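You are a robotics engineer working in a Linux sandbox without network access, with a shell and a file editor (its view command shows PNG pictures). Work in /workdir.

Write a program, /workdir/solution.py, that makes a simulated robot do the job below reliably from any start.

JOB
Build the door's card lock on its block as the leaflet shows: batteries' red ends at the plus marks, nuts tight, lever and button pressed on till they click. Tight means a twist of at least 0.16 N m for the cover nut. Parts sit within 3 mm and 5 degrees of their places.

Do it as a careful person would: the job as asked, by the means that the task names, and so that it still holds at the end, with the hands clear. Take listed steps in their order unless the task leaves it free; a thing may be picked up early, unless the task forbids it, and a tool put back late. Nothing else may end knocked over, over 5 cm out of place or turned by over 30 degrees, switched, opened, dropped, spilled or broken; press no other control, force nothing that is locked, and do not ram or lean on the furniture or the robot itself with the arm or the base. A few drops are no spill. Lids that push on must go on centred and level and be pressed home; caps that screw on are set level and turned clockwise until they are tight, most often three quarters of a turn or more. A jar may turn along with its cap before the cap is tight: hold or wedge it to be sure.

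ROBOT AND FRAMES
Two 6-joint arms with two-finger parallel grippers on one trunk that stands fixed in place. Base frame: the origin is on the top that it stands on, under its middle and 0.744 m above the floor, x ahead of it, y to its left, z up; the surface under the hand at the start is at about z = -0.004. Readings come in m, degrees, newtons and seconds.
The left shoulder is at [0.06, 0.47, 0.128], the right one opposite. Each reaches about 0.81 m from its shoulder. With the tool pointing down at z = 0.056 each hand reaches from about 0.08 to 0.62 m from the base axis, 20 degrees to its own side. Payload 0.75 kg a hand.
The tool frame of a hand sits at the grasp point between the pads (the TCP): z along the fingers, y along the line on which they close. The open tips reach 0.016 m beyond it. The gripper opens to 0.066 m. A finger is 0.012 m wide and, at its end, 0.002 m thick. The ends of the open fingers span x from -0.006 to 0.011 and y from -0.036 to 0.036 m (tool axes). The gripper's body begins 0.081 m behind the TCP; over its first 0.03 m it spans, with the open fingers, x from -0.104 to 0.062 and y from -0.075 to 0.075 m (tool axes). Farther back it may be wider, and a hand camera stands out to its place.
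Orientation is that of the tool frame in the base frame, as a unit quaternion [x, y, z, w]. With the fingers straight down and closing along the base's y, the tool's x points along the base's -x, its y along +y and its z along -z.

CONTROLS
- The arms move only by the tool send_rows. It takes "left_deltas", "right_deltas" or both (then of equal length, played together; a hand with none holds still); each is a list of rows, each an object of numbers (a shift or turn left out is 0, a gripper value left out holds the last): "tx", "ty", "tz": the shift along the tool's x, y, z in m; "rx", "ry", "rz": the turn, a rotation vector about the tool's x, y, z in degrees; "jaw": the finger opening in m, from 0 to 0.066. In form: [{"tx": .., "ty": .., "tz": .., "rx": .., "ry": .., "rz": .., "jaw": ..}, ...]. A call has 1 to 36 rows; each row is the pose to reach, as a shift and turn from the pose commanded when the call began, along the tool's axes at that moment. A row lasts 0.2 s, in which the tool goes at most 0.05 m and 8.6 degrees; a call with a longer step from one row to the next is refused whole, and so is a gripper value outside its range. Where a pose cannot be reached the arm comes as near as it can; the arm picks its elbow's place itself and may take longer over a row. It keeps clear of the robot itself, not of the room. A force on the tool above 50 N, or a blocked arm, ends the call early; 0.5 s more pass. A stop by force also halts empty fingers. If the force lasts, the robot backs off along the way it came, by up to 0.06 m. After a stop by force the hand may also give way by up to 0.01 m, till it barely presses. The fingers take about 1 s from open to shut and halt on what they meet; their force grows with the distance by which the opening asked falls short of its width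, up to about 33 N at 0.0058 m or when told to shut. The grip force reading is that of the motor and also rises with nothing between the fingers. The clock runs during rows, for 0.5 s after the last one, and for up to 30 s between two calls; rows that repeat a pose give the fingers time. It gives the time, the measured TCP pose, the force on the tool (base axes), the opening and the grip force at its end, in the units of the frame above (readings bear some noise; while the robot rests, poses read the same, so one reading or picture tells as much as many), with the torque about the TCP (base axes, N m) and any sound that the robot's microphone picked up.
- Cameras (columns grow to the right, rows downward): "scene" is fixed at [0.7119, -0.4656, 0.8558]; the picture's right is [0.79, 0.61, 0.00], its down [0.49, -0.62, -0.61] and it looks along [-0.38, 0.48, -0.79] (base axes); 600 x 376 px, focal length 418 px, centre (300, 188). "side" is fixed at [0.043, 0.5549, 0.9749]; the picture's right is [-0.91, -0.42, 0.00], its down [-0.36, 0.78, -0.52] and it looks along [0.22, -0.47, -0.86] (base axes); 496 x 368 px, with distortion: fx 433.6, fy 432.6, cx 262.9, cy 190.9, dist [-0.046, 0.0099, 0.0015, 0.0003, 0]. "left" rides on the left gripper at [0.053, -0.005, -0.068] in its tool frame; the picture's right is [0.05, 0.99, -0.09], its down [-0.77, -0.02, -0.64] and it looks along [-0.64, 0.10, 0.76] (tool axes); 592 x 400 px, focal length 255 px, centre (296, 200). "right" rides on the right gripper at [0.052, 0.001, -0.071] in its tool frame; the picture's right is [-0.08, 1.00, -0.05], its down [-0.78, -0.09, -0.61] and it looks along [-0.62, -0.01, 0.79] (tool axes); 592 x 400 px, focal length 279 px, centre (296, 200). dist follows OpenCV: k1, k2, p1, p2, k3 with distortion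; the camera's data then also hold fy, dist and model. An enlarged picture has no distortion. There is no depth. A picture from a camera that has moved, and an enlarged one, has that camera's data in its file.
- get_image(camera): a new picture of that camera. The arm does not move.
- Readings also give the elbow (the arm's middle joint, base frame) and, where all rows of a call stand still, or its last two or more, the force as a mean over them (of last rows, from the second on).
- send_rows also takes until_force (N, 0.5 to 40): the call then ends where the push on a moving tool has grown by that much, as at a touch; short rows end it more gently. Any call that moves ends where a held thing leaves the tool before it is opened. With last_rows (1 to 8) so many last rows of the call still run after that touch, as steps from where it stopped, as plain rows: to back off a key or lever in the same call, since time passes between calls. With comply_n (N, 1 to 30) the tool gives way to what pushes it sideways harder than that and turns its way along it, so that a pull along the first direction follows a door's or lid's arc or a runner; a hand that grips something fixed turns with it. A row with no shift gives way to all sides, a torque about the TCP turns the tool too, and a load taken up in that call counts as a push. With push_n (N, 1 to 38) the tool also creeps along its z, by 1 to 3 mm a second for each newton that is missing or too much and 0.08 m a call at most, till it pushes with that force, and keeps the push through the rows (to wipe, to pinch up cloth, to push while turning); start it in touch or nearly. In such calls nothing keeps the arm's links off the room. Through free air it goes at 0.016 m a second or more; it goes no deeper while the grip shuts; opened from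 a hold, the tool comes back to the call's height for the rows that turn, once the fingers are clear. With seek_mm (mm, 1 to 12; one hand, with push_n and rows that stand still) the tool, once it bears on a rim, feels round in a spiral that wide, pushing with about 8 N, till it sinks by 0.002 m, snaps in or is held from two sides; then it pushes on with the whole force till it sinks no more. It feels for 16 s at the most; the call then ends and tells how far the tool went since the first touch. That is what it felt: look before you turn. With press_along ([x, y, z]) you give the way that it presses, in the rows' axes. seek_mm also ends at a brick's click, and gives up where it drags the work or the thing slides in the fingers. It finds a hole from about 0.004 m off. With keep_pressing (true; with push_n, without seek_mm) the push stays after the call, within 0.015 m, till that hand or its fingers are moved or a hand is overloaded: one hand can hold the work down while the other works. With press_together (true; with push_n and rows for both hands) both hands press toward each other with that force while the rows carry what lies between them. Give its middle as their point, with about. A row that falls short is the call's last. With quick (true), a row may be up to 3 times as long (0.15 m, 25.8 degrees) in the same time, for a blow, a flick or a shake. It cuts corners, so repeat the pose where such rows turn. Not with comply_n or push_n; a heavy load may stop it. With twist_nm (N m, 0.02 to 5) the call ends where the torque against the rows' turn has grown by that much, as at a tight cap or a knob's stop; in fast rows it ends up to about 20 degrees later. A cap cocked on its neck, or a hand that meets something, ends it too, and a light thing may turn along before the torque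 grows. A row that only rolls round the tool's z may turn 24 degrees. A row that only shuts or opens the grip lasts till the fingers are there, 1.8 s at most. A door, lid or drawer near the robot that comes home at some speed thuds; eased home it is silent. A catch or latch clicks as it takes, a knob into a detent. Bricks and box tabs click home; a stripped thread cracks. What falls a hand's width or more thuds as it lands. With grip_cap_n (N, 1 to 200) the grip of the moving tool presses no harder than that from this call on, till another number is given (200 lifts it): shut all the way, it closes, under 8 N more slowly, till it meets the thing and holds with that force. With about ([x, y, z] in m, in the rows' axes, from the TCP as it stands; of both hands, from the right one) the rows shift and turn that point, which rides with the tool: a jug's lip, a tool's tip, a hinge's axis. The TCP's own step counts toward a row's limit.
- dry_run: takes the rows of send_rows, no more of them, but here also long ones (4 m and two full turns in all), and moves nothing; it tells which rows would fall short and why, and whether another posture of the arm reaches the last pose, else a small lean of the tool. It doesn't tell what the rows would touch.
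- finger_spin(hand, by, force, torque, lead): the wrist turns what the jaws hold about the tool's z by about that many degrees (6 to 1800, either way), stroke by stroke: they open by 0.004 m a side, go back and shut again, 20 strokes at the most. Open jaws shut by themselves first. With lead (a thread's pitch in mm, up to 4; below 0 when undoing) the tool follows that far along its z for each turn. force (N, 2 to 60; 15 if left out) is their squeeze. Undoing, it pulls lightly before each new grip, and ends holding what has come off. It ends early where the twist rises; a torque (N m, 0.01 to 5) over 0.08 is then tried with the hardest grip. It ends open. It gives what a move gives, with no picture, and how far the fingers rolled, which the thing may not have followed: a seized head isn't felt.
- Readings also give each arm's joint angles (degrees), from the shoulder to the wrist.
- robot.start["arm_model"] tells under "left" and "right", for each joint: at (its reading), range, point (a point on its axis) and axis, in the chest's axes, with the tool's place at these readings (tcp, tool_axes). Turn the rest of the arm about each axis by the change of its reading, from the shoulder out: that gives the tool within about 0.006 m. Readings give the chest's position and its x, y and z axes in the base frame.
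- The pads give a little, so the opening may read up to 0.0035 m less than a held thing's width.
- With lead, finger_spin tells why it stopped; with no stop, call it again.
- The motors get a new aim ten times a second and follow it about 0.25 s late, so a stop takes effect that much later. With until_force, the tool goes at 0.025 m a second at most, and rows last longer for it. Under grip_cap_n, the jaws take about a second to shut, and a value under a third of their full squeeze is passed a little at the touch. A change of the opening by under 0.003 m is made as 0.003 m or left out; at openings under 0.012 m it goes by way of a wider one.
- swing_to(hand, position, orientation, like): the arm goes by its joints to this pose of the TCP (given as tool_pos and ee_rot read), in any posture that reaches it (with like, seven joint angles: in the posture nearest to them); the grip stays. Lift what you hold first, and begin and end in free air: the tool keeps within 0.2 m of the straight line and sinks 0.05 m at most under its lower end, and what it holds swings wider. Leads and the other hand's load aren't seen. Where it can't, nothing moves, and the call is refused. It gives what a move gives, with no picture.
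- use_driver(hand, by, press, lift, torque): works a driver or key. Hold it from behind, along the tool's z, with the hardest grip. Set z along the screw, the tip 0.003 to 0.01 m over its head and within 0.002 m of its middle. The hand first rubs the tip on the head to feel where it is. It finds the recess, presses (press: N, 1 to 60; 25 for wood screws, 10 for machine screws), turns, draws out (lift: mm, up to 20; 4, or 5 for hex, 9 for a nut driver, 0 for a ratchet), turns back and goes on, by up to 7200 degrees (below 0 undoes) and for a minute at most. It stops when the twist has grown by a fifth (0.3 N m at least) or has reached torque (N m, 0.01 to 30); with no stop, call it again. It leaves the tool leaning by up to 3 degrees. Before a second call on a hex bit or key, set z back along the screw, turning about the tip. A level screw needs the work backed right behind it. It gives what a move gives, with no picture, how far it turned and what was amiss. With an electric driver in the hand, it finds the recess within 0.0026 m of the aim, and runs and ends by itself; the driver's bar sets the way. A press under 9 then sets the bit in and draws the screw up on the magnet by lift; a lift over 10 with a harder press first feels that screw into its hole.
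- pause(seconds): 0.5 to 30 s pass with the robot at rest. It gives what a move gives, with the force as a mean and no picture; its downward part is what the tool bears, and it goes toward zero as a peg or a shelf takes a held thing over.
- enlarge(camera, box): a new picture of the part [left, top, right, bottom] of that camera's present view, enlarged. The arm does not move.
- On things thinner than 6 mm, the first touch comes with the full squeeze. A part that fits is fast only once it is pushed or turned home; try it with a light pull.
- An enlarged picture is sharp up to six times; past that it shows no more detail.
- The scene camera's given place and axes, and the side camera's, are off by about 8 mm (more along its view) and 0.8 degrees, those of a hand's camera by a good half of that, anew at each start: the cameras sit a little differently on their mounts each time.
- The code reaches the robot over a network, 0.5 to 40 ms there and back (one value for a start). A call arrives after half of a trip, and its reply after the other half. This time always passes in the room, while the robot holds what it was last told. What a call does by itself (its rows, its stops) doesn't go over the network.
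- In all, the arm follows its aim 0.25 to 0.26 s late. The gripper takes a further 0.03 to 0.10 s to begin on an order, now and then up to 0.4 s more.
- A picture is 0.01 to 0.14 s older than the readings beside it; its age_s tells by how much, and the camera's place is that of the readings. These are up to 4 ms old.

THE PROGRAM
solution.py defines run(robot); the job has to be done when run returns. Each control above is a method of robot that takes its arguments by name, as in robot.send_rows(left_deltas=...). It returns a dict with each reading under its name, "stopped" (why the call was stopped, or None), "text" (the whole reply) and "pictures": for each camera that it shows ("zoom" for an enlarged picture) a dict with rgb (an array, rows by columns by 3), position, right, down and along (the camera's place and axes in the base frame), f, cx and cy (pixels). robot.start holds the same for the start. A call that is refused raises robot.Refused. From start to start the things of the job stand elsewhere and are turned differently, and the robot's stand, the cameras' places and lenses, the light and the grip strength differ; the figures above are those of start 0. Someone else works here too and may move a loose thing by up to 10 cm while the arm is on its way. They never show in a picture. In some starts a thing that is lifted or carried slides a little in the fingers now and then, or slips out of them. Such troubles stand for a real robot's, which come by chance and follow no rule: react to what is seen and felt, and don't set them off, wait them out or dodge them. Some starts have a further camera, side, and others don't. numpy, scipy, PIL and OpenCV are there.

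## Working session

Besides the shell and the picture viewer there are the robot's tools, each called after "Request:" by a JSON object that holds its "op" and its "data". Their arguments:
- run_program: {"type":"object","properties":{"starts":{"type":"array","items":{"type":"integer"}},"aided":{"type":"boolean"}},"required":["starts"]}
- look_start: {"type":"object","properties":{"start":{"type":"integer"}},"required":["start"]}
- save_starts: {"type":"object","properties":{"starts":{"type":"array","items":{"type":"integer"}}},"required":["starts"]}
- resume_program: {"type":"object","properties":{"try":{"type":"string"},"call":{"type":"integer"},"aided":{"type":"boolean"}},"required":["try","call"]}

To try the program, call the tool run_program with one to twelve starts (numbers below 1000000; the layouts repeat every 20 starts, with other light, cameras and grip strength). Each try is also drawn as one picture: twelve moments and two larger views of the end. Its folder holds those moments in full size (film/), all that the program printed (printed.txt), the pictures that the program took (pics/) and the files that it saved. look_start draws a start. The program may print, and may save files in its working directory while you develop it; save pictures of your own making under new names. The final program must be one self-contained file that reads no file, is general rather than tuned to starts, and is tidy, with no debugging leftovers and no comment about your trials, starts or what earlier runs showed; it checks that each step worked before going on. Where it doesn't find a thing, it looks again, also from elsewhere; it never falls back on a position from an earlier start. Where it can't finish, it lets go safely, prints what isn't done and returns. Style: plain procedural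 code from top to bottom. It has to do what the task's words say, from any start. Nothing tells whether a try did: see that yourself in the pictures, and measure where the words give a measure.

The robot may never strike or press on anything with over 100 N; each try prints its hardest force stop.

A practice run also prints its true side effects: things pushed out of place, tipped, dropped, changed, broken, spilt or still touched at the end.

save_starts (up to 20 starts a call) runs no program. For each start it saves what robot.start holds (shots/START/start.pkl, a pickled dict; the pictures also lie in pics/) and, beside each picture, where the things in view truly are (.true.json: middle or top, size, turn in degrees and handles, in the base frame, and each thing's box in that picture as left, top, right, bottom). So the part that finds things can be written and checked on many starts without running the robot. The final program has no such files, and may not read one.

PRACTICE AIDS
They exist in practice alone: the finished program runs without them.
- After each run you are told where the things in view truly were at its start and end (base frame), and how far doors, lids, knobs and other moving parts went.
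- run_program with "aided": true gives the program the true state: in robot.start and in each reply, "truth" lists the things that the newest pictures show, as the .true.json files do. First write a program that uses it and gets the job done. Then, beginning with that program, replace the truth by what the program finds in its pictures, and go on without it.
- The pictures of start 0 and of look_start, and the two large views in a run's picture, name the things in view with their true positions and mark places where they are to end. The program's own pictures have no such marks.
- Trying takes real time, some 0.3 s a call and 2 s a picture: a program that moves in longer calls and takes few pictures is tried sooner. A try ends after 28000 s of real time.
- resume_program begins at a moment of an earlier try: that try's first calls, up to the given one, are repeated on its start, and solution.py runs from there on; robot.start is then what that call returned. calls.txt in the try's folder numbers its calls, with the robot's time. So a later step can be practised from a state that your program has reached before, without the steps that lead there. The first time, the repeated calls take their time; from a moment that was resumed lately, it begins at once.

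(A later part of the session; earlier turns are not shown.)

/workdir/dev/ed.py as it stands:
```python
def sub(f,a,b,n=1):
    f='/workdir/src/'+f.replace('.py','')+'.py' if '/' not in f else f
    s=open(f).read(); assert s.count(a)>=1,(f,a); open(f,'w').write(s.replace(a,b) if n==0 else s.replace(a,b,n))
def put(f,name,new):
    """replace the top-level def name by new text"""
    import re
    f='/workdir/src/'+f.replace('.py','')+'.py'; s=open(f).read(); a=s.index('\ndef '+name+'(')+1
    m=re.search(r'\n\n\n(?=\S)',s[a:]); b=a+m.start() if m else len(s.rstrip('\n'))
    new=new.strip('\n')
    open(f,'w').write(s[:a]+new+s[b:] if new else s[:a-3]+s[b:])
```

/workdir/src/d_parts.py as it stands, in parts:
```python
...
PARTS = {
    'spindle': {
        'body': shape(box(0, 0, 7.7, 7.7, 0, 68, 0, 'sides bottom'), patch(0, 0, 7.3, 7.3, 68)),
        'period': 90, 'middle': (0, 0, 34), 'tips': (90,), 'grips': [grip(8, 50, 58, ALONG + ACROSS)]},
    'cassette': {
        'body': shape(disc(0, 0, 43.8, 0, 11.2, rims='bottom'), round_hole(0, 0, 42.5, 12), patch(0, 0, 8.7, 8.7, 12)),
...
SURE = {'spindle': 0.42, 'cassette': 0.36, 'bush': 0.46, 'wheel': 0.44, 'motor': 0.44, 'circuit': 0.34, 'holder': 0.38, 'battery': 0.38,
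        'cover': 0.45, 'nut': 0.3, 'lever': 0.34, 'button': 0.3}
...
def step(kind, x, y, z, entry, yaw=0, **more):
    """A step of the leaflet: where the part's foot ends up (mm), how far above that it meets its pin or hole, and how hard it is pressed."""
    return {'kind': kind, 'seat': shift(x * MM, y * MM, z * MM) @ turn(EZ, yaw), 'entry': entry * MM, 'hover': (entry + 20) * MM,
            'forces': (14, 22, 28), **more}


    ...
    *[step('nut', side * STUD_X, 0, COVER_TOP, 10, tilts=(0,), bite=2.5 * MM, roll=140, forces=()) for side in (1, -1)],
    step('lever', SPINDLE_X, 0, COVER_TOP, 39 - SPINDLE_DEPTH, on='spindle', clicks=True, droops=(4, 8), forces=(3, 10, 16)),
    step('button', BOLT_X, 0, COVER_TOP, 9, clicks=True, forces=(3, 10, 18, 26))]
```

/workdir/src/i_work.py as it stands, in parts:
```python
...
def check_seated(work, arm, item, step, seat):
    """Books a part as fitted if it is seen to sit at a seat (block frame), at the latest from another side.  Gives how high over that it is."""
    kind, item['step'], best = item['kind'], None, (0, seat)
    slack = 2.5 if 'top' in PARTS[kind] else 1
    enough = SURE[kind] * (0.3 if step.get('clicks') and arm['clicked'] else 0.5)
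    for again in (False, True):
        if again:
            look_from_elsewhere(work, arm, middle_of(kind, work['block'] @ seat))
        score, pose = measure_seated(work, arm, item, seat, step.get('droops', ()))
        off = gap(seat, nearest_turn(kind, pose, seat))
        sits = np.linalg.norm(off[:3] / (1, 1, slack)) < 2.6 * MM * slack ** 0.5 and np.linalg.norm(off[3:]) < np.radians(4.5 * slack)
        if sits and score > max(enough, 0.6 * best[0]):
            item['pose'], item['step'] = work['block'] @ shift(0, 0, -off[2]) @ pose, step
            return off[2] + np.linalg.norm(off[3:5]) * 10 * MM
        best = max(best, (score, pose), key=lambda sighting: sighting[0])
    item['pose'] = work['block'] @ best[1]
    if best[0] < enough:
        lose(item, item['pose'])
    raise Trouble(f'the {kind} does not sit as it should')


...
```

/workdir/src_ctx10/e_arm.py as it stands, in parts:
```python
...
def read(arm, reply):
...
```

```bash
cd /workdir && cat > /tmp/e.py <<'E'
exec(open('/workdir/dev/ed.py').read())
sub('i_work',"""    slack = 2.5 if 'top' in PARTS[kind] else 1
    enough = SURE[kind] * (0.3 if step.get('clicks') and arm['clicked'] else 0.5)
""","""    slack, enough = 2.5 if 'top' in PARTS[kind] else 1, SURE[kind] * (0.3 if step.get('faint') else 0.5)
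""")
sub('d_parts',"clicks=True, droops=(4, 8)","clicks=True, faint=True, droops=(4, 8)")
E
python3 /tmp/e.py; cat src/c_fit.py | sed -n '/^def seen_edges/,$p'; sed -n '/^def snap/,/^def finger_screen/p;/^def view_pose/,/^def find/p' src/f_look.py
```

```text
def seen_edges(body, pose, screens=()):
    """Edge samples that neither the body nor a screen (shape, pose, margin) hides; poses in the camera's frame."""
    points, along, shows = outline(body, inverse(pose)[:3, 3])
    for other, place, margin in screens:
        back = inverse(place)
        shows[shows] = ~hidden(carry(back @ pose, points[shows]), back[:3, 3], other, margin)
    return points[shows], along[shows], np.flatnonzero(shows)


def in_picture(picture, points, along, border=3):
    """Pixel places and pixel normals of edge samples (camera frame), and which of them lie in the picture."""
    at = project(picture, points)
    way = along[:, :2] - points[:, :2] * along[:, 2:] / np.maximum(points[:, 2:], 1e-4)
    size = np.array(picture['tones'].shape[1::-1])
    inside = (points[:, 2] > 0.01) & (at > border).all(1) & (at < size - 1 - border).all(1)
    return at, unit(way[:, ::-1] * (1, -1)), inside & (np.linalg.norm(way, axis=1) > 0.15)


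def find_steps(image, at, normal, reach):
    """For each sample the three clearest steps in tone along its normal: their offsets (pixels) and clearness (0..1)."""
    offsets = np.arange(-reach - 2, reach + 3)
    comb = at[:, None] + offsets[None, :, None] * normal[:, None]
    side = (normal[:, ::-1] * (1.5, -1.5))[:, None]
    left, middle, right = (sample(image, comb + k * side) for k in (-1, 0, 1))
    tones = (left + middle + right) / 3
    slope = np.linalg.norm(tones[:, 2:] - tones[:, :-2], axis=2)
    skew = np.linalg.norm(right - left, axis=2)[:, 2:-2] / 1.5
    before, peak, after = slope[:, :-2], slope[:, 1:-1], slope[:, 2:]
    faint = 0.02 * (tones[:, 2:-2].mean(2) + 0.0016) ** 1.5
    clear = peak ** 2 / (peak ** 2 + faint + 6 * skew ** 2) * ((peak >= before) & (peak > after))
    exact = offsets[2:-2] + (after - before) / np.maximum(4 * peak - 2 * before - 2 * after, 1e-6)
    best = np.argsort(-clear * (1 - 0.3 * np.abs(offsets[2:-2]) / reach), 1)[:, :3]
    return np.take_along_axis(exact, best, 1), np.take_along_axis(clear, best, 1)


def match_edges(pictures, body, pose, screens, reach):
    """Pairs each seen edge sample with planes through the eye on which it may lie.  reach is in metres."""
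    points, along, index = seen_edges(body, pose, screens)
    placed, along = carry(pose, points), along @ pose[:3, :3].T
    free, found = np.ones(len(points), bool), []
    for picture in sorted(pictures, key=lambda p: -p['f']):
        at, normal, use = in_picture(picture, placed, along)
        use &= free
        free &= ~use
        if use.any():
            pixel = placed[use, 2] / picture['f']
            pixels = int(np.clip(reach / np.median(pixel), 3, 40))
            offset, clear = find_steps(picture[body.get('by', 'tones')], at[use], normal[use], pixels)
            level = (((at[use] - picture['centre']) * normal[use]).sum(1)[:, None] + offset) / picture['f']
            found.append((points[use], normal[use], level, clear, pixel, index[use]))
    return [np.concatenate(column) for column in zip(*found)] if found else None


def misfit(matches, pose, width):
    """Each sample's distance from its likeliest step (m), its weight, and how the distance changes with the pose."""
    points, normal, level, clear, pixel, _ = matches
    placed = carry(pose, points)
    distance = (normal * placed[:, :2]).sum(1)[:, None] - level * placed[:, 2:]
    width = np.maximum(width, 0.9 * pixel)[:, None]
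    weight = clear / (1 + (distance / width) ** 2) ** 2
    rows, best = np.arange(len(points)), weight.argmax(1)
    slope = np.c_[normal, -level[rows, best]]
    return distance[rows, best], weight[rows, best], np.c_[slope, np.cross(placed - pose[:3, 3], slope)]


def stiffness(across, along, twist, tilt, axis=EZ, pivot=np.zeros(3)):
    """How firmly a pose is expected: within so many mm across and along an axis, and degrees about it and away from it.

    The pivot, given from the pose's origin, is the point that the shifts refer to."""
    part = np.outer(axis, axis)
    K, lever = np.zeros((6, 6)), np.eye(6)
    K[:3, :3] = part / (along * MM) ** 2 + (np.eye(3) - part) / (across * MM) ** 2
    K[3:, 3:] = part / np.radians(twist) ** 2 + (np.eye(3) - part) / np.radians(tilt) ** 2
    lever[:3, 3:] = np.cross(np.eye(3), pivot).T
    return lever.T @ K @ lever


def fit(pictures, body, pose, screens=(), reach=3 * MM, prior=None, expected=None):
    """Draws a pose (camera frame) onto the edges in pictures from one viewpoint.

    Gives the pose, the share of its edges that were found, and how firmly they fix it."""
    prior = stiffness(20, 20, 20, 20) if prior is None else prior
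    expected = pose if expected is None else expected
    weight, firmness = np.zeros(1), np.zeros((6, 6))
    for width in np.geomspace(reach / 2, 0.15 * MM, 4):
        matches = match_edges(pictures, body, pose, screens, 2.2 * width)
        if matches is None or len(matches[0]) < 12:
            return pose, 0.0, np.zeros((6, 6))
        noise = np.maximum(2.5 * matches[4], 1.5 * width)
        for _ in range(5):
            distance, weight, slope = misfit(matches, pose, width)
            pull = slope.T * (weight / noise ** 2)
            firmness = pull @ slope
            pose = nudge(pose, np.linalg.solve(firmness + prior, prior @ gap(pose, expected) - pull @ distance))
    return pose, misfit(matches, pose, 0.35 * MM)[1].mean(), firmness


def fit_widely(picture, body, pose, screens, scatter, prior, count=8):
    """The best of several fits that start up to about scatter (m) away from a pose: its pose and share."""
    swing = np.degrees(1.5 * scatter / body['radius'])
    spread = np.linalg.inv(prior + stiffness(scatter / MM, scatter / MM, swing, swing))
    starts = np.random.default_rng(0).multivariate_normal(np.zeros(6), spread, count // 2)
    fits = [fit([picture], body, nudge(pose, start), screens, 2.5 * MM, prior, pose)[:2] for start in (np.zeros(6), *starts, *-starts)]
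    return max(fits, key=lambda f: f[1] - 0.005 * gap(pose, f[0]) @ prior @ gap(pose, f[0]))


def support(picture, body, pose, screens):
    """How well a picture bears out a pose, up to 1: the outline has to be in view, and to be found in all its directions."""
    matches = match_edges([picture], body, pose, screens, 1 * MM)
    if matches is None:
        return 0.0
    sights = unit(carry(pose, matches[0]))
    length = 1 / cKDTree(sights).query_ball_point(sights, 1.5 * MM / np.linalg.norm(pose[:3, 3]), return_length=True)
    ways = np.radians(np.arange(0, 180, 22.5))
    facing = (matches[1] @ (np.cos(ways), np.sin(ways))) ** 4 * length[:, None]
    shares = misfit(matches, pose, 0.35 * MM)[1] @ facing / (facing.sum(0) + 0.01)
    in_view = len(sights) / max(len(seen_edges(body, pose)[0]), 1)
    return np.sqrt(shares.min() * shares.mean()) * min(in_view / 0.6, 1)


def flatten(picture, ground, half, cell):
    """The picture's tones on a square of the ground plane (its pose in the camera's frame), and where there are any."""
    n = int(half / cell)
    from_cells = np.c_[ground[:3, :2] * cell, carry(ground, (-n * cell, -n * cell, 0))]
    warp = np.array([[picture['f'], 0, picture['centre'][0]], [0, picture['f'], picture['centre'][1]], [0, 0, 1]]) @ from_cells
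    blur = 0.4 * cell * picture['f'] / max(ground[2, 3], 0.03)
    tones = cv2.GaussianBlur(picture['tones'], (0, 0), blur) if blur > 0.6 else picture['tones']
    flags, size = cv2.INTER_LINEAR | cv2.WARP_INVERSE_MAP, (2 * n + 1, 2 * n + 1)
    covered = cv2.warpPerspective(np.ones(tones.shape[:2], np.float32), warp, size, flags=flags)
    return cv2.warpPerspective(tones, warp, size, flags=flags, borderMode=cv2.BORDER_REPLICATE), covered > 0.99


def grain(tones, covered):
    """The direction of the edges at each place, as a vector at twice their angle and up to 1 long."""
    tones = np.sqrt(np.sqrt(tones + 0.0004))
    gx, gy = cv2.Sobel(tones, -1, 1, 0, scale=0.25), cv2.Sobel(tones, -1, 0, 1, scale=0.25)
    moments = np.dstack([(gx * gx - gy * gy).sum(2), 2 * (gx * gy).sum(2), (gx * gx + gy * gy).sum(2)])
    moments = cv2.GaussianBlur(moments, (0, 0), 0.6)
    return cv2.GaussianBlur(moments[..., :2] / (moments[..., 2:] + 0.05 ** 2) * covered[..., None], (0, 0), 0.7)


def cast(points, along, ground, cell):
    """Edge samples (camera frame) thrown onto the ground plane: their cells and their grain."""
    back = inverse(ground)
    eye, ends = back[:3, 3], carry(back, np.stack([points, points + along * 1e-4]))
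    ends = (eye + (ends - eye) * (eye[2] / np.maximum(eye[2] - ends[..., 2:], 1e-3)))[..., :2] / cell
    cells, first = np.unique(np.round(ends[0]) @ (1, 1j), return_index=True)
    way = unit(ends[1] - ends[0])[first]
    return np.c_[cells.real, cells.imag].astype(int), np.c_[way[:, 1] ** 2 - way[:, 0] ** 2, -2 * way[:, 0] * way[:, 1]]


def match_grain(field, cells, pattern, n):
    """How well the pattern at these cells fits the field, for every shift of up to n cells from its middle."""
    middle = len(field) // 2
    keep = (np.abs(cells) <= middle - n).all(1)
    if keep.sum() < 8:
        return np.zeros((2 * n + 1, 2 * n + 1), np.float32)
    cells, low, high = cells[keep], cells[keep].min(0), cells[keep].max(0)
    stamp = np.zeros((*(high - low + 1)[::-1], 2), np.float32)
    np.add.at(stamp, tuple((cells - low).T[::-1]), pattern[keep] / len(cells))
    window = field[middle - n + low[1]:middle + n + high[1] + 1, middle - n + low[0]:middle + n + high[0] + 1]
    return cv2.matchTemplate(window, stamp, cv2.TM_CCORR)


def search(picture, body, poses, ground, radius, cell, screens=(), keep=4):
    """The best few of these poses (camera frame), each slid by up to radius along the ground plane."""
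    stamps = []
    for pose in poses:
        points, along, _ = seen_edges(body, pose, screens)
        points, along = carry(pose, points), along @ pose[:3, :3].T
        use = in_picture(picture, points, along, -0.5 * radius * picture['f'] / max(pose[2, 3], 0.05))[2]
        if use.sum() >= 8:
            stamps.append((pose, *cast(points[use], along[use], ground, cell)))
    if not stamps:
        return []
    n = int(radius / cell)
    half = min(max(np.abs(cells).max() for _, cells, _ in stamps) + n + 2, 450) * cell
    field, peaks = grain(*flatten(picture, ground, half, cell)), []
    for pose, cells, pattern in stamps:
        score = match_grain(field, cells, pattern, n)
        rows, columns = np.nonzero(score >= cv2.dilate(score, np.ones((5, 5), np.uint8)))
        for i in np.argsort(-score[rows, columns])[:4]:
            slide = ground[:3, :2] @ (columns[i] - n, rows[i] - n) * cell
            peaks.append((score[rows[i], columns[i]], shift(slide) @ pose))
    return sorted(peaks, key=lambda peak: -peak[0])[:keep]

def view_pose(arm, spot, yaw, tilt, roll, far):
    """The tool's pose that has a spot at a distance in the part of the camera's view that the fingers leave free."""
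    facing = turn(EZ, yaw) @ turn(EX, roll) @ turn(EY, tilt) @ DOWN
    return shift(spot - carry(facing @ arm['mount'], unit(np.array([0, -0.38, 1])) * far)) @ facing


def snap(arm, points=None, most=6.0):
def snap(arm, points=None, most=6.0):
    """A picture from the hand's camera; given points (base frame), enlarged to the part of the view that holds them."""
    """A picture from the hand's camera; given points (base frame), enlarged to the part of the view that holds them."""
    robot, name, size = arm['robot'], arm['name'], arm['size']
    robot, name, size = arm['robot'], arm['name'], arm['size']
    if points is None:
    if points is None:
        return prepare(robot.get_image(camera=name)['pictures'][name])
        return prepare(robot.get_image(camera=name)['pictures'][name])
    lens = {'f': arm['lens']['f'], 'centre': np.array([arm['lens']['cx'], arm['lens']['cy']])}
    lens = {'f': arm['lens']['f'], 'centre': np.array([arm['lens']['cx'], arm['lens']['cy']])}
    at = np.clip(project(lens, carry(inverse(camera_at(arm)), points)), 0, size)
    at = np.clip(project(lens, carry(inverse(camera_at(arm)), points)), 0, size)
    half = size / 2 * np.clip((np.ptp(at, axis=0) / size).max(), 1 / most, 0.95)
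    half = size / 2 * np.clip((np.ptp(at, axis=0) / size).max(), 1 / most, 0.95)
    middle = np.clip((at.min(0) + at.max(0)) / 2, half, size - half)
    middle = np.clip((at.min(0) + at.max(0)) / 2, half, size - half)
    return prepare(robot.enlarge(camera=name, box=[float(v) for v in (*(middle - half), *(middle + half))])['pictures']['zoom'])
    return prepare(robot.enlarge(camera=name, box=[float(v) for v in (*(middle - half), *(middle + half))])['pictures']['zoom'])




def side_by_side(left, right):
def side_by_side(left, right):
    """Two adjoining pictures as one, with the brighter one dimmed to match the other."""
    """Two adjoining pictures as one, with the brighter one dimmed to match the other."""
    a, b = left[:, -2:].astype(float), right[:, :2].astype(float)
    a, b = left[:, -2:].astype(float), right[:, :2].astype(float)
    usable = (np.maximum(a, b) < 245) & (np.minimum(a, b) > 20)
    usable = (np.maximum(a, b) < 245) & (np.minimum(a, b) > 20)
    gain = np.median(a[usable] / b[usable]) if usable.any() else 1
    gain = np.median(a[usable] / b[usable]) if usable.any() else 1
    return np.hstack([left * min(1 / gain, 1), right * min(gain, 1)]).astype(np.uint8)
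    return np.hstack([left * min(1 / gain, 1), right * min(gain, 1)]).astype(np.uint8)




def panorama(arm):
def panorama(arm):
    """The half of the camera's view that the fingers leave free, at twice the size."""
    """The half of the camera's view that the fingers leave free, at twice the size."""
    width, height = (int(v) // 2 for v in arm['size'])
    width, height = (int(v) // 2 for v in arm['size'])
    left, right = (arm['robot'].enlarge(camera=arm['name'], box=[x, 0, x + width, height])['pictures']['zoom'] for x in (0, width))
    left, right = (arm['robot'].enlarge(camera=arm['name'], box=[x, 0, x + width, height])['pictures']['zoom'] for x in (0, width))
    return prepare(dict(left, rgb=side_by_side(left['rgb'], right['rgb'])))
    return prepare(dict(left, rgb=side_by_side(left['rgb'], right['rgb'])))




def around(points, margin):
def around(points, margin):
    """The points, each pushed out by a margin along all three axes."""
    """The points, each pushed out by a margin along all three axes."""
    return (np.reshape(points, (-1, 1, 3)) + np.vstack([np.eye(3), -np.eye(3)]) * margin).reshape(-1, 3)
    return (np.reshape(points, (-1, 1, 3)) + np.vstack([np.eye(3), -np.eye(3)]) * margin).reshape(-1, 3)




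def finger_screen(arm):
def finger_screen(arm):
    return shape(*finger_pieces(arm['opening'], FINGER)), inverse(arm['mount']), 1.0 * MM


def find_mount(arm):
```

```bash
cd /workdir && ls && wc -l src/*.py && cat dev/build.py && cat dev/x6.py && cat dev/hooks.py
```

```text
data
dev
mc
pics
runs
shots
solution.py
src
src_ctx10
src_ctx4
src_ctx6
src_ctx8
src_ctx9
start0
v
    80 src/a_geom.py
   186 src/b_shape.py
   205 src/c_fit.py
   195 src/d_parts.py
   259 src/e_arm.py
    84 src/f_look.py
   279 src/g_plan.py
   294 src/h_find.py
   452 src/i_work.py
    82 src/j_start.py
  2116 total
import sys,glob,base64,zlib
s='\n'.join(open(f).read() for f in sorted(glob.glob('/workdir/src/*.py')))
for f in sys.argv[1:]:
    if f.endswith('.pkl'): s+='\nSAVED=%r\n'%base64.b64encode(zlib.compress(open(f,'rb').read()))
    elif '=' in f: s+='\n'+f+'\n'
    else: s+='\n'+open(f).read()
open('/workdir/solution.py','w').write(s); compile(s,'solution.py','exec'); print(len(s.splitlines()),'lines')
@wrapfn('run')
def _(f,robot):
    try: f(Spy(robot))
    except Exception: log(traceback.format_exc()); print('CRASH')
    log('END cpu %.0f'%time.process_time())
import pickle, time, traceback, os
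np.set_printoptions(precision=2,suppress=True,linewidth=200)
LOG=open('log.txt','w'); STATE={'n':0,'t':0,'calls':0,'truth':{},'draw':True}; MOVES=[]
def log(*a): print(f"[{STATE['calls']} {STATE['t']:.0f}s]",*a,file=LOG,flush=True)
def mmdeg(g): return np.r_[g[:3]*1000,np.degrees(g[3:])]
def drawn(pic,items,screens=(),tag=''):
    im=cv2.cvtColor(pic['rgb'],cv2.COLOR_RGB2BGR); cols=[(255,0,255),(0,255,255),(255,255,0),(0,128,255),(0,255,0)]
    for k,it in enumerate(items):
        body,pose=it[:2]; P,A,_=seen_edges(body,pose,it[2] if len(it)>2 else screens); P=carry(pose,P); at=project(pic,P)
        for u,z in zip(at,P[:,2]):
            if z>0 and np.abs(u).max()<5000: cv2.circle(im,(int(round(u[0]*16)),int(round(u[1]*16))),12,cols[k%5],-1,cv2.LINE_AA,4)
    STATE['n']+=1; name=f"o{STATE['calls']:04d}_{tag}.jpg"; cv2.imwrite(name,np.ascontiguousarray(im[::-1,::-1]),[1,88]); return name
class Spy:
    def __init__(s,r): s.r=r; s.start=r.start; s.Refused=r.Refused
    def __getattr__(s,k):
        f=getattr(s.r,k)
        def g(**kw):
            STATE['calls']+=1; r=f(**kw); STATE['last']=r
            if r.get('truth'): STATE['truth']=r['truth']
            if 't' in r: STATE['t']=r['t']
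            if k in('get_image','enlarge'): STATE['npic']=STATE.get('npic',0)+1
            if k not in('get_image','enlarge','dry_run'):
                extra=[l for l in r['text'].splitlines() if not l.startswith(('t:','left_','right_','chest','stops so','left joints','right joints'))]
                if extra or r.get('stopped') or any(o in kw for o in('seek_mm','push_n','torque')) or 'sound' in r['text'].lower() or 'heard' in r['text'].lower(): log('   reply',k,{a:b for a,b in kw.items() if 'deltas' not in a},r.get('stopped'),' | '.join(extra)[:400])
            return r
        return g
def wrapfn(name):
    def deco(w):
        f=globals()[name]; globals()[name]=lambda *a,**k: w(f,*a,**k)
    return deco
def rel(work,pose): return mmdeg(gap(np.eye(4),inverse(work['block'])@pose))
def shares(): s=STATE['shares'] or [0]; return '%.2f/%.2f'%(s[0],max(s[1:],default=0))
@wrapfn('snap')
def _(f,*a,**k):
    STATE['pic']=f(*a,**k); STATE['fits']=[]
    if 'work' in STATE:
        with open('snaps.pkl','ab') as o: pickle.dump(dict(call=STATE['calls'],npic=STATE['npic'],arm=a[0]['name'],f=STATE['pic']['f'],centre=STATE['pic']['centre'],work=bare(STATE['work'])),o)
    return STATE['pic']
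@wrapfn('fit')
def _(f,pics,body,pose,screens=(),*a,**k):
    r=f(pics,body,pose,screens,*a,**k); STATE['fit']=(body,r[0],screens); STATE['share']=r[1]; STATE.setdefault('shares',[]).append(r[1]); return r
@wrapfn('plan_move')
def _(f,work,item,goal):
    t=time.process_time(); r=f(work,item,goal)
    if r is None: log('plan',item['kind'],'NONE',item['pose'][:3,3],'tilt %.0f'%angle(item['pose'][:3,2],EZ),'cpu %.1f'%(time.process_time()-t)); return r
    arm,grip,hold,stop=r
    log('plan',item['kind'],arm['name'],'w',grip['width']*1000,'tilt %.0f'%np.degrees(np.arcsin(-hold[2,0])),'direct' if stop is goal else ('via',stop['pose'][:3,3]),'q',joints_for(arm,item['pose']@hold).round(),'cpu %.1f'%(time.process_time()-t)); return r
@wrapfn('measure')
def _(f,work,arm,item,*a):
    p=item['pose']; r=f(work,arm,item,*a)
    log(' measure',item['kind'],bool(r),'share %.2f'%r,'moved',mmdeg(gap(p,item['pose'])),'tilt %.1f'%angle(item['pose'][:3,2],EZ),'rest %.1f'%((item['pose'][2,3]-rested(work,item['kind'],item['pose'])[2,3])*1000))
    drawn(STATE['pic'],[(body_of(item),inverse(camera_at(arm))@item['pose'])],screens_for(work,arm,item['pose'][:3,3],[item]),'m_'+item['kind']); return r
@wrapfn('measure_held')
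def _(f,arm,pic):
    h=arm['held']; p=h['pose']; STATE['shares']=[]
    try: return f(arm,pic)
    finally:
        STATE['fit']=(body_of(h['item']),inverse(arm['mount'])@h['pose'],[finger_screen(arm)]); log(' held share',shares(),'open %.1f'%(arm['opening']*1000),'moved',mmdeg(gap(p,h['pose']))); STATE['fits'].append(STATE['fit']); drawn(pic,STATE['fits'],tag='h_'+h['item']['kind'])
@wrapfn('measure_lock')
def _(f,work,arm,pic,*a):
    p=tool_at(arm); STATE['shares']=[]
    try: return f(work,arm,pic,*a)
    finally:
        STATE['fit']=(STATE['fit'][0],inverse(camera_at(arm))@work['block'],STATE['fit'][2]); s=shares(); STATE['shares']=[]; log(' lock share',s,'trim',mmdeg(gap(p,tool_at(arm)))); STATE['fits'].append(STATE['fit']); drawn(pic,STATE['fits'],tag='h_'+arm['held']['item']['kind'] if arm['held'] else 'c')
@wrapfn('glide')
def _(f,arm,goal,pace=0.012,free=True,**k):
    r=f(arm,goal,pace,free,**k); log('  glide' if free else '  feel ','err',mmdeg(gap(goal,tool_at(arm))),'F',arm['force'],'z %.1f'%(tool_at(arm)[2,3]*1000)); return r
@wrapfn('travel')
def _(f,work,arm,goal):
    t=STATE['t']; r=f(work,arm,goal); log('  travel',arm['name'],'err',mmdeg(gap(goal,tool_at(arm))),'q',arm['q'].round(),'took %.0f'%(STATE['t']-t)); return r
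@wrapfn('measure_seated')
def _(f,work,arm,item,seat,d):
    sc,p=r=f(work,arm,item,seat,d)
    log('SEATED',item['kind'],'share',shares(),'score %.2f'%sc,'off',mmdeg(gap(seat,nearest_turn(item['kind'],p,seat))),arm['clicked'])
    drawn(STATE['pic'],STATE['fits']+[(body_of(item),inverse(camera_at(arm))@work['block']@p,STATE['fit'][2])],tag='c_'+item['kind']); return r
@wrapfn('do_step')
def _(f,work,step):
    n=[s is step for s in STEPS].index(True); save(work,str(n)); log('STEP',n,step['kind'],'cpu %.0f'%time.process_time())
    try: return f(work,step)
    except Trouble as e: log('TROUBLE',e,[fr.name for fr in traceback.extract_tb(e.__traceback__) if fr.name[0] not in '_<']); raise
@wrapfn('new_view')
def _(f,work,arm,pic):
    v=f(work,arm,pic); v['call']=STATE['calls']; STATE['views'].append(v); return v
@wrapfn('find_parts')
def _(f,work,*a):
    lost=missing(work); STATE['views']=[]; t=time.process_time()
    try: return f(work,*a)
    finally:
        V=[]
        for v in STATE['views']:
            pic=v['picture']; name=f"v{v['call']:04d}_pan.jpg"; cv2.imwrite(name,pic['rgb'][...,::-1],[1,95,cv2.IMWRITE_JPEG_SAMPLING_FACTOR,cv2.IMWRITE_JPEG_SAMPLING_FACTOR_444])
            V.append(dict(file=name,tag='pan',f=pic['f'],centre=pic['centre'],arm=v['arm']['name'],q=v['arm']['q'],sightings=v['sightings']))
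        pickle.dump(V,open(f"views_{STATE['calls']}.pkl",'wb')); sc={id(p):s for v in V for s,k,p in v['sightings']}
        log('FOUND',len(V),'views cpu %.0f'%(time.process_time()-t),'; '.join(i['kind']+(' NONE' if i['pose'] is None else ' %.2f %s t%.0f'%(sc.get(id(i['pose']),1),(middle_of(i['kind'],i['pose'])*1000).round().astype(int),angle(i['pose'][:3,2],EZ))) for i in lost))
def bare(work): return dict(work,arms={n:{k:v for k,v in a.items() if k not in('robot','barred')} for n,a in work['arms'].items()},views=[],calls=STATE['calls'])
def save(work,tag):
    STATE['work']=work
    pickle.dump(bare(work),open(f"state_{STATE['calls']}_{tag}.pkl",'wb'))
def restore(robot):
    import base64,zlib
    work=pickle.loads(zlib.decompress(base64.b64decode(SAVED)))
    for a in work['arms'].values(): a['robot']=robot; a.setdefault('load',0); a.setdefault('barred',{}); a.setdefault('lost',True); a['lag']*=np.abs(a['lag']).max()<0.6
    work.setdefault('failed holds',[]); work.setdefault('holds',[])
    STATE['calls']=work.get('calls',CALL0); return work
CALL0=0
FORCES=[]
@wrapfn('drive')
def _(f,arm,aims,**k):
    r=f(arm,aims,**k); FORCES.append((arm['name'],arm['q'].copy(),arm['command'].copy(),arm['force'].copy(),np.array(r[arm['name']+'_wrist_torque']),arm['way'].copy())); return r
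@wrapfn('press')
def _(f,arm,goal,force):
    r=f(arm,goal,force); log('  PRESS',force,'err',mmdeg(gap(goal,tool_at(arm))),'F',arm['force']); return r
@wrapfn('relax')
def _(f,arm):
    T=tool_at(arm); r=f(arm); log('  relax moved',mmdeg(gap(T,tool_at(arm))),'F',arm['force']); return r
@wrapfn('twist_on')
def _(f,arm,n):
    r=f(arm,n)
    if n==0: STATE.setdefault('tw',[]).append(round(r,2)); return r
    log('  twist %.3f'%r,'q6 %.1f'%arm['q'][5],tool_at(arm)[:3,3]*1000,'open %.1f'%(arm['opening']*1000),'F',arm['force']); return r
@wrapfn('reach_back')
def _(f,work,arm,item):
    log('  stroke end q6 %.0f'%arm['q'][5],'nut in tool',(inverse(tool_at(arm))@item['pose'])[:3,3]*1000,'open %.1f'%(arm['opening']*1000),'F',arm['force'],np.array(STATE.pop('tw',[]))[::2])
    try: return f(work,arm,item)
    finally: log('  nut share %.2f'%STATE['share'],rel(work,item['pose'])[:3]); drawn(STATE['pic'],[STATE['fit']],tag='n')
@wrapfn('set_jaw')
def _(f,arm,o,*a):
    r=f(arm,o,*a)
    if 'work' in STATE: log('  jaw %.1f -> %.1f'%(o*1000,arm['opening']*1000),'tips %.1f'%((tip_height(tool_at(arm))-STATE['work']['block'][2,3])*1000),'F',arm['force'])
    return r
```

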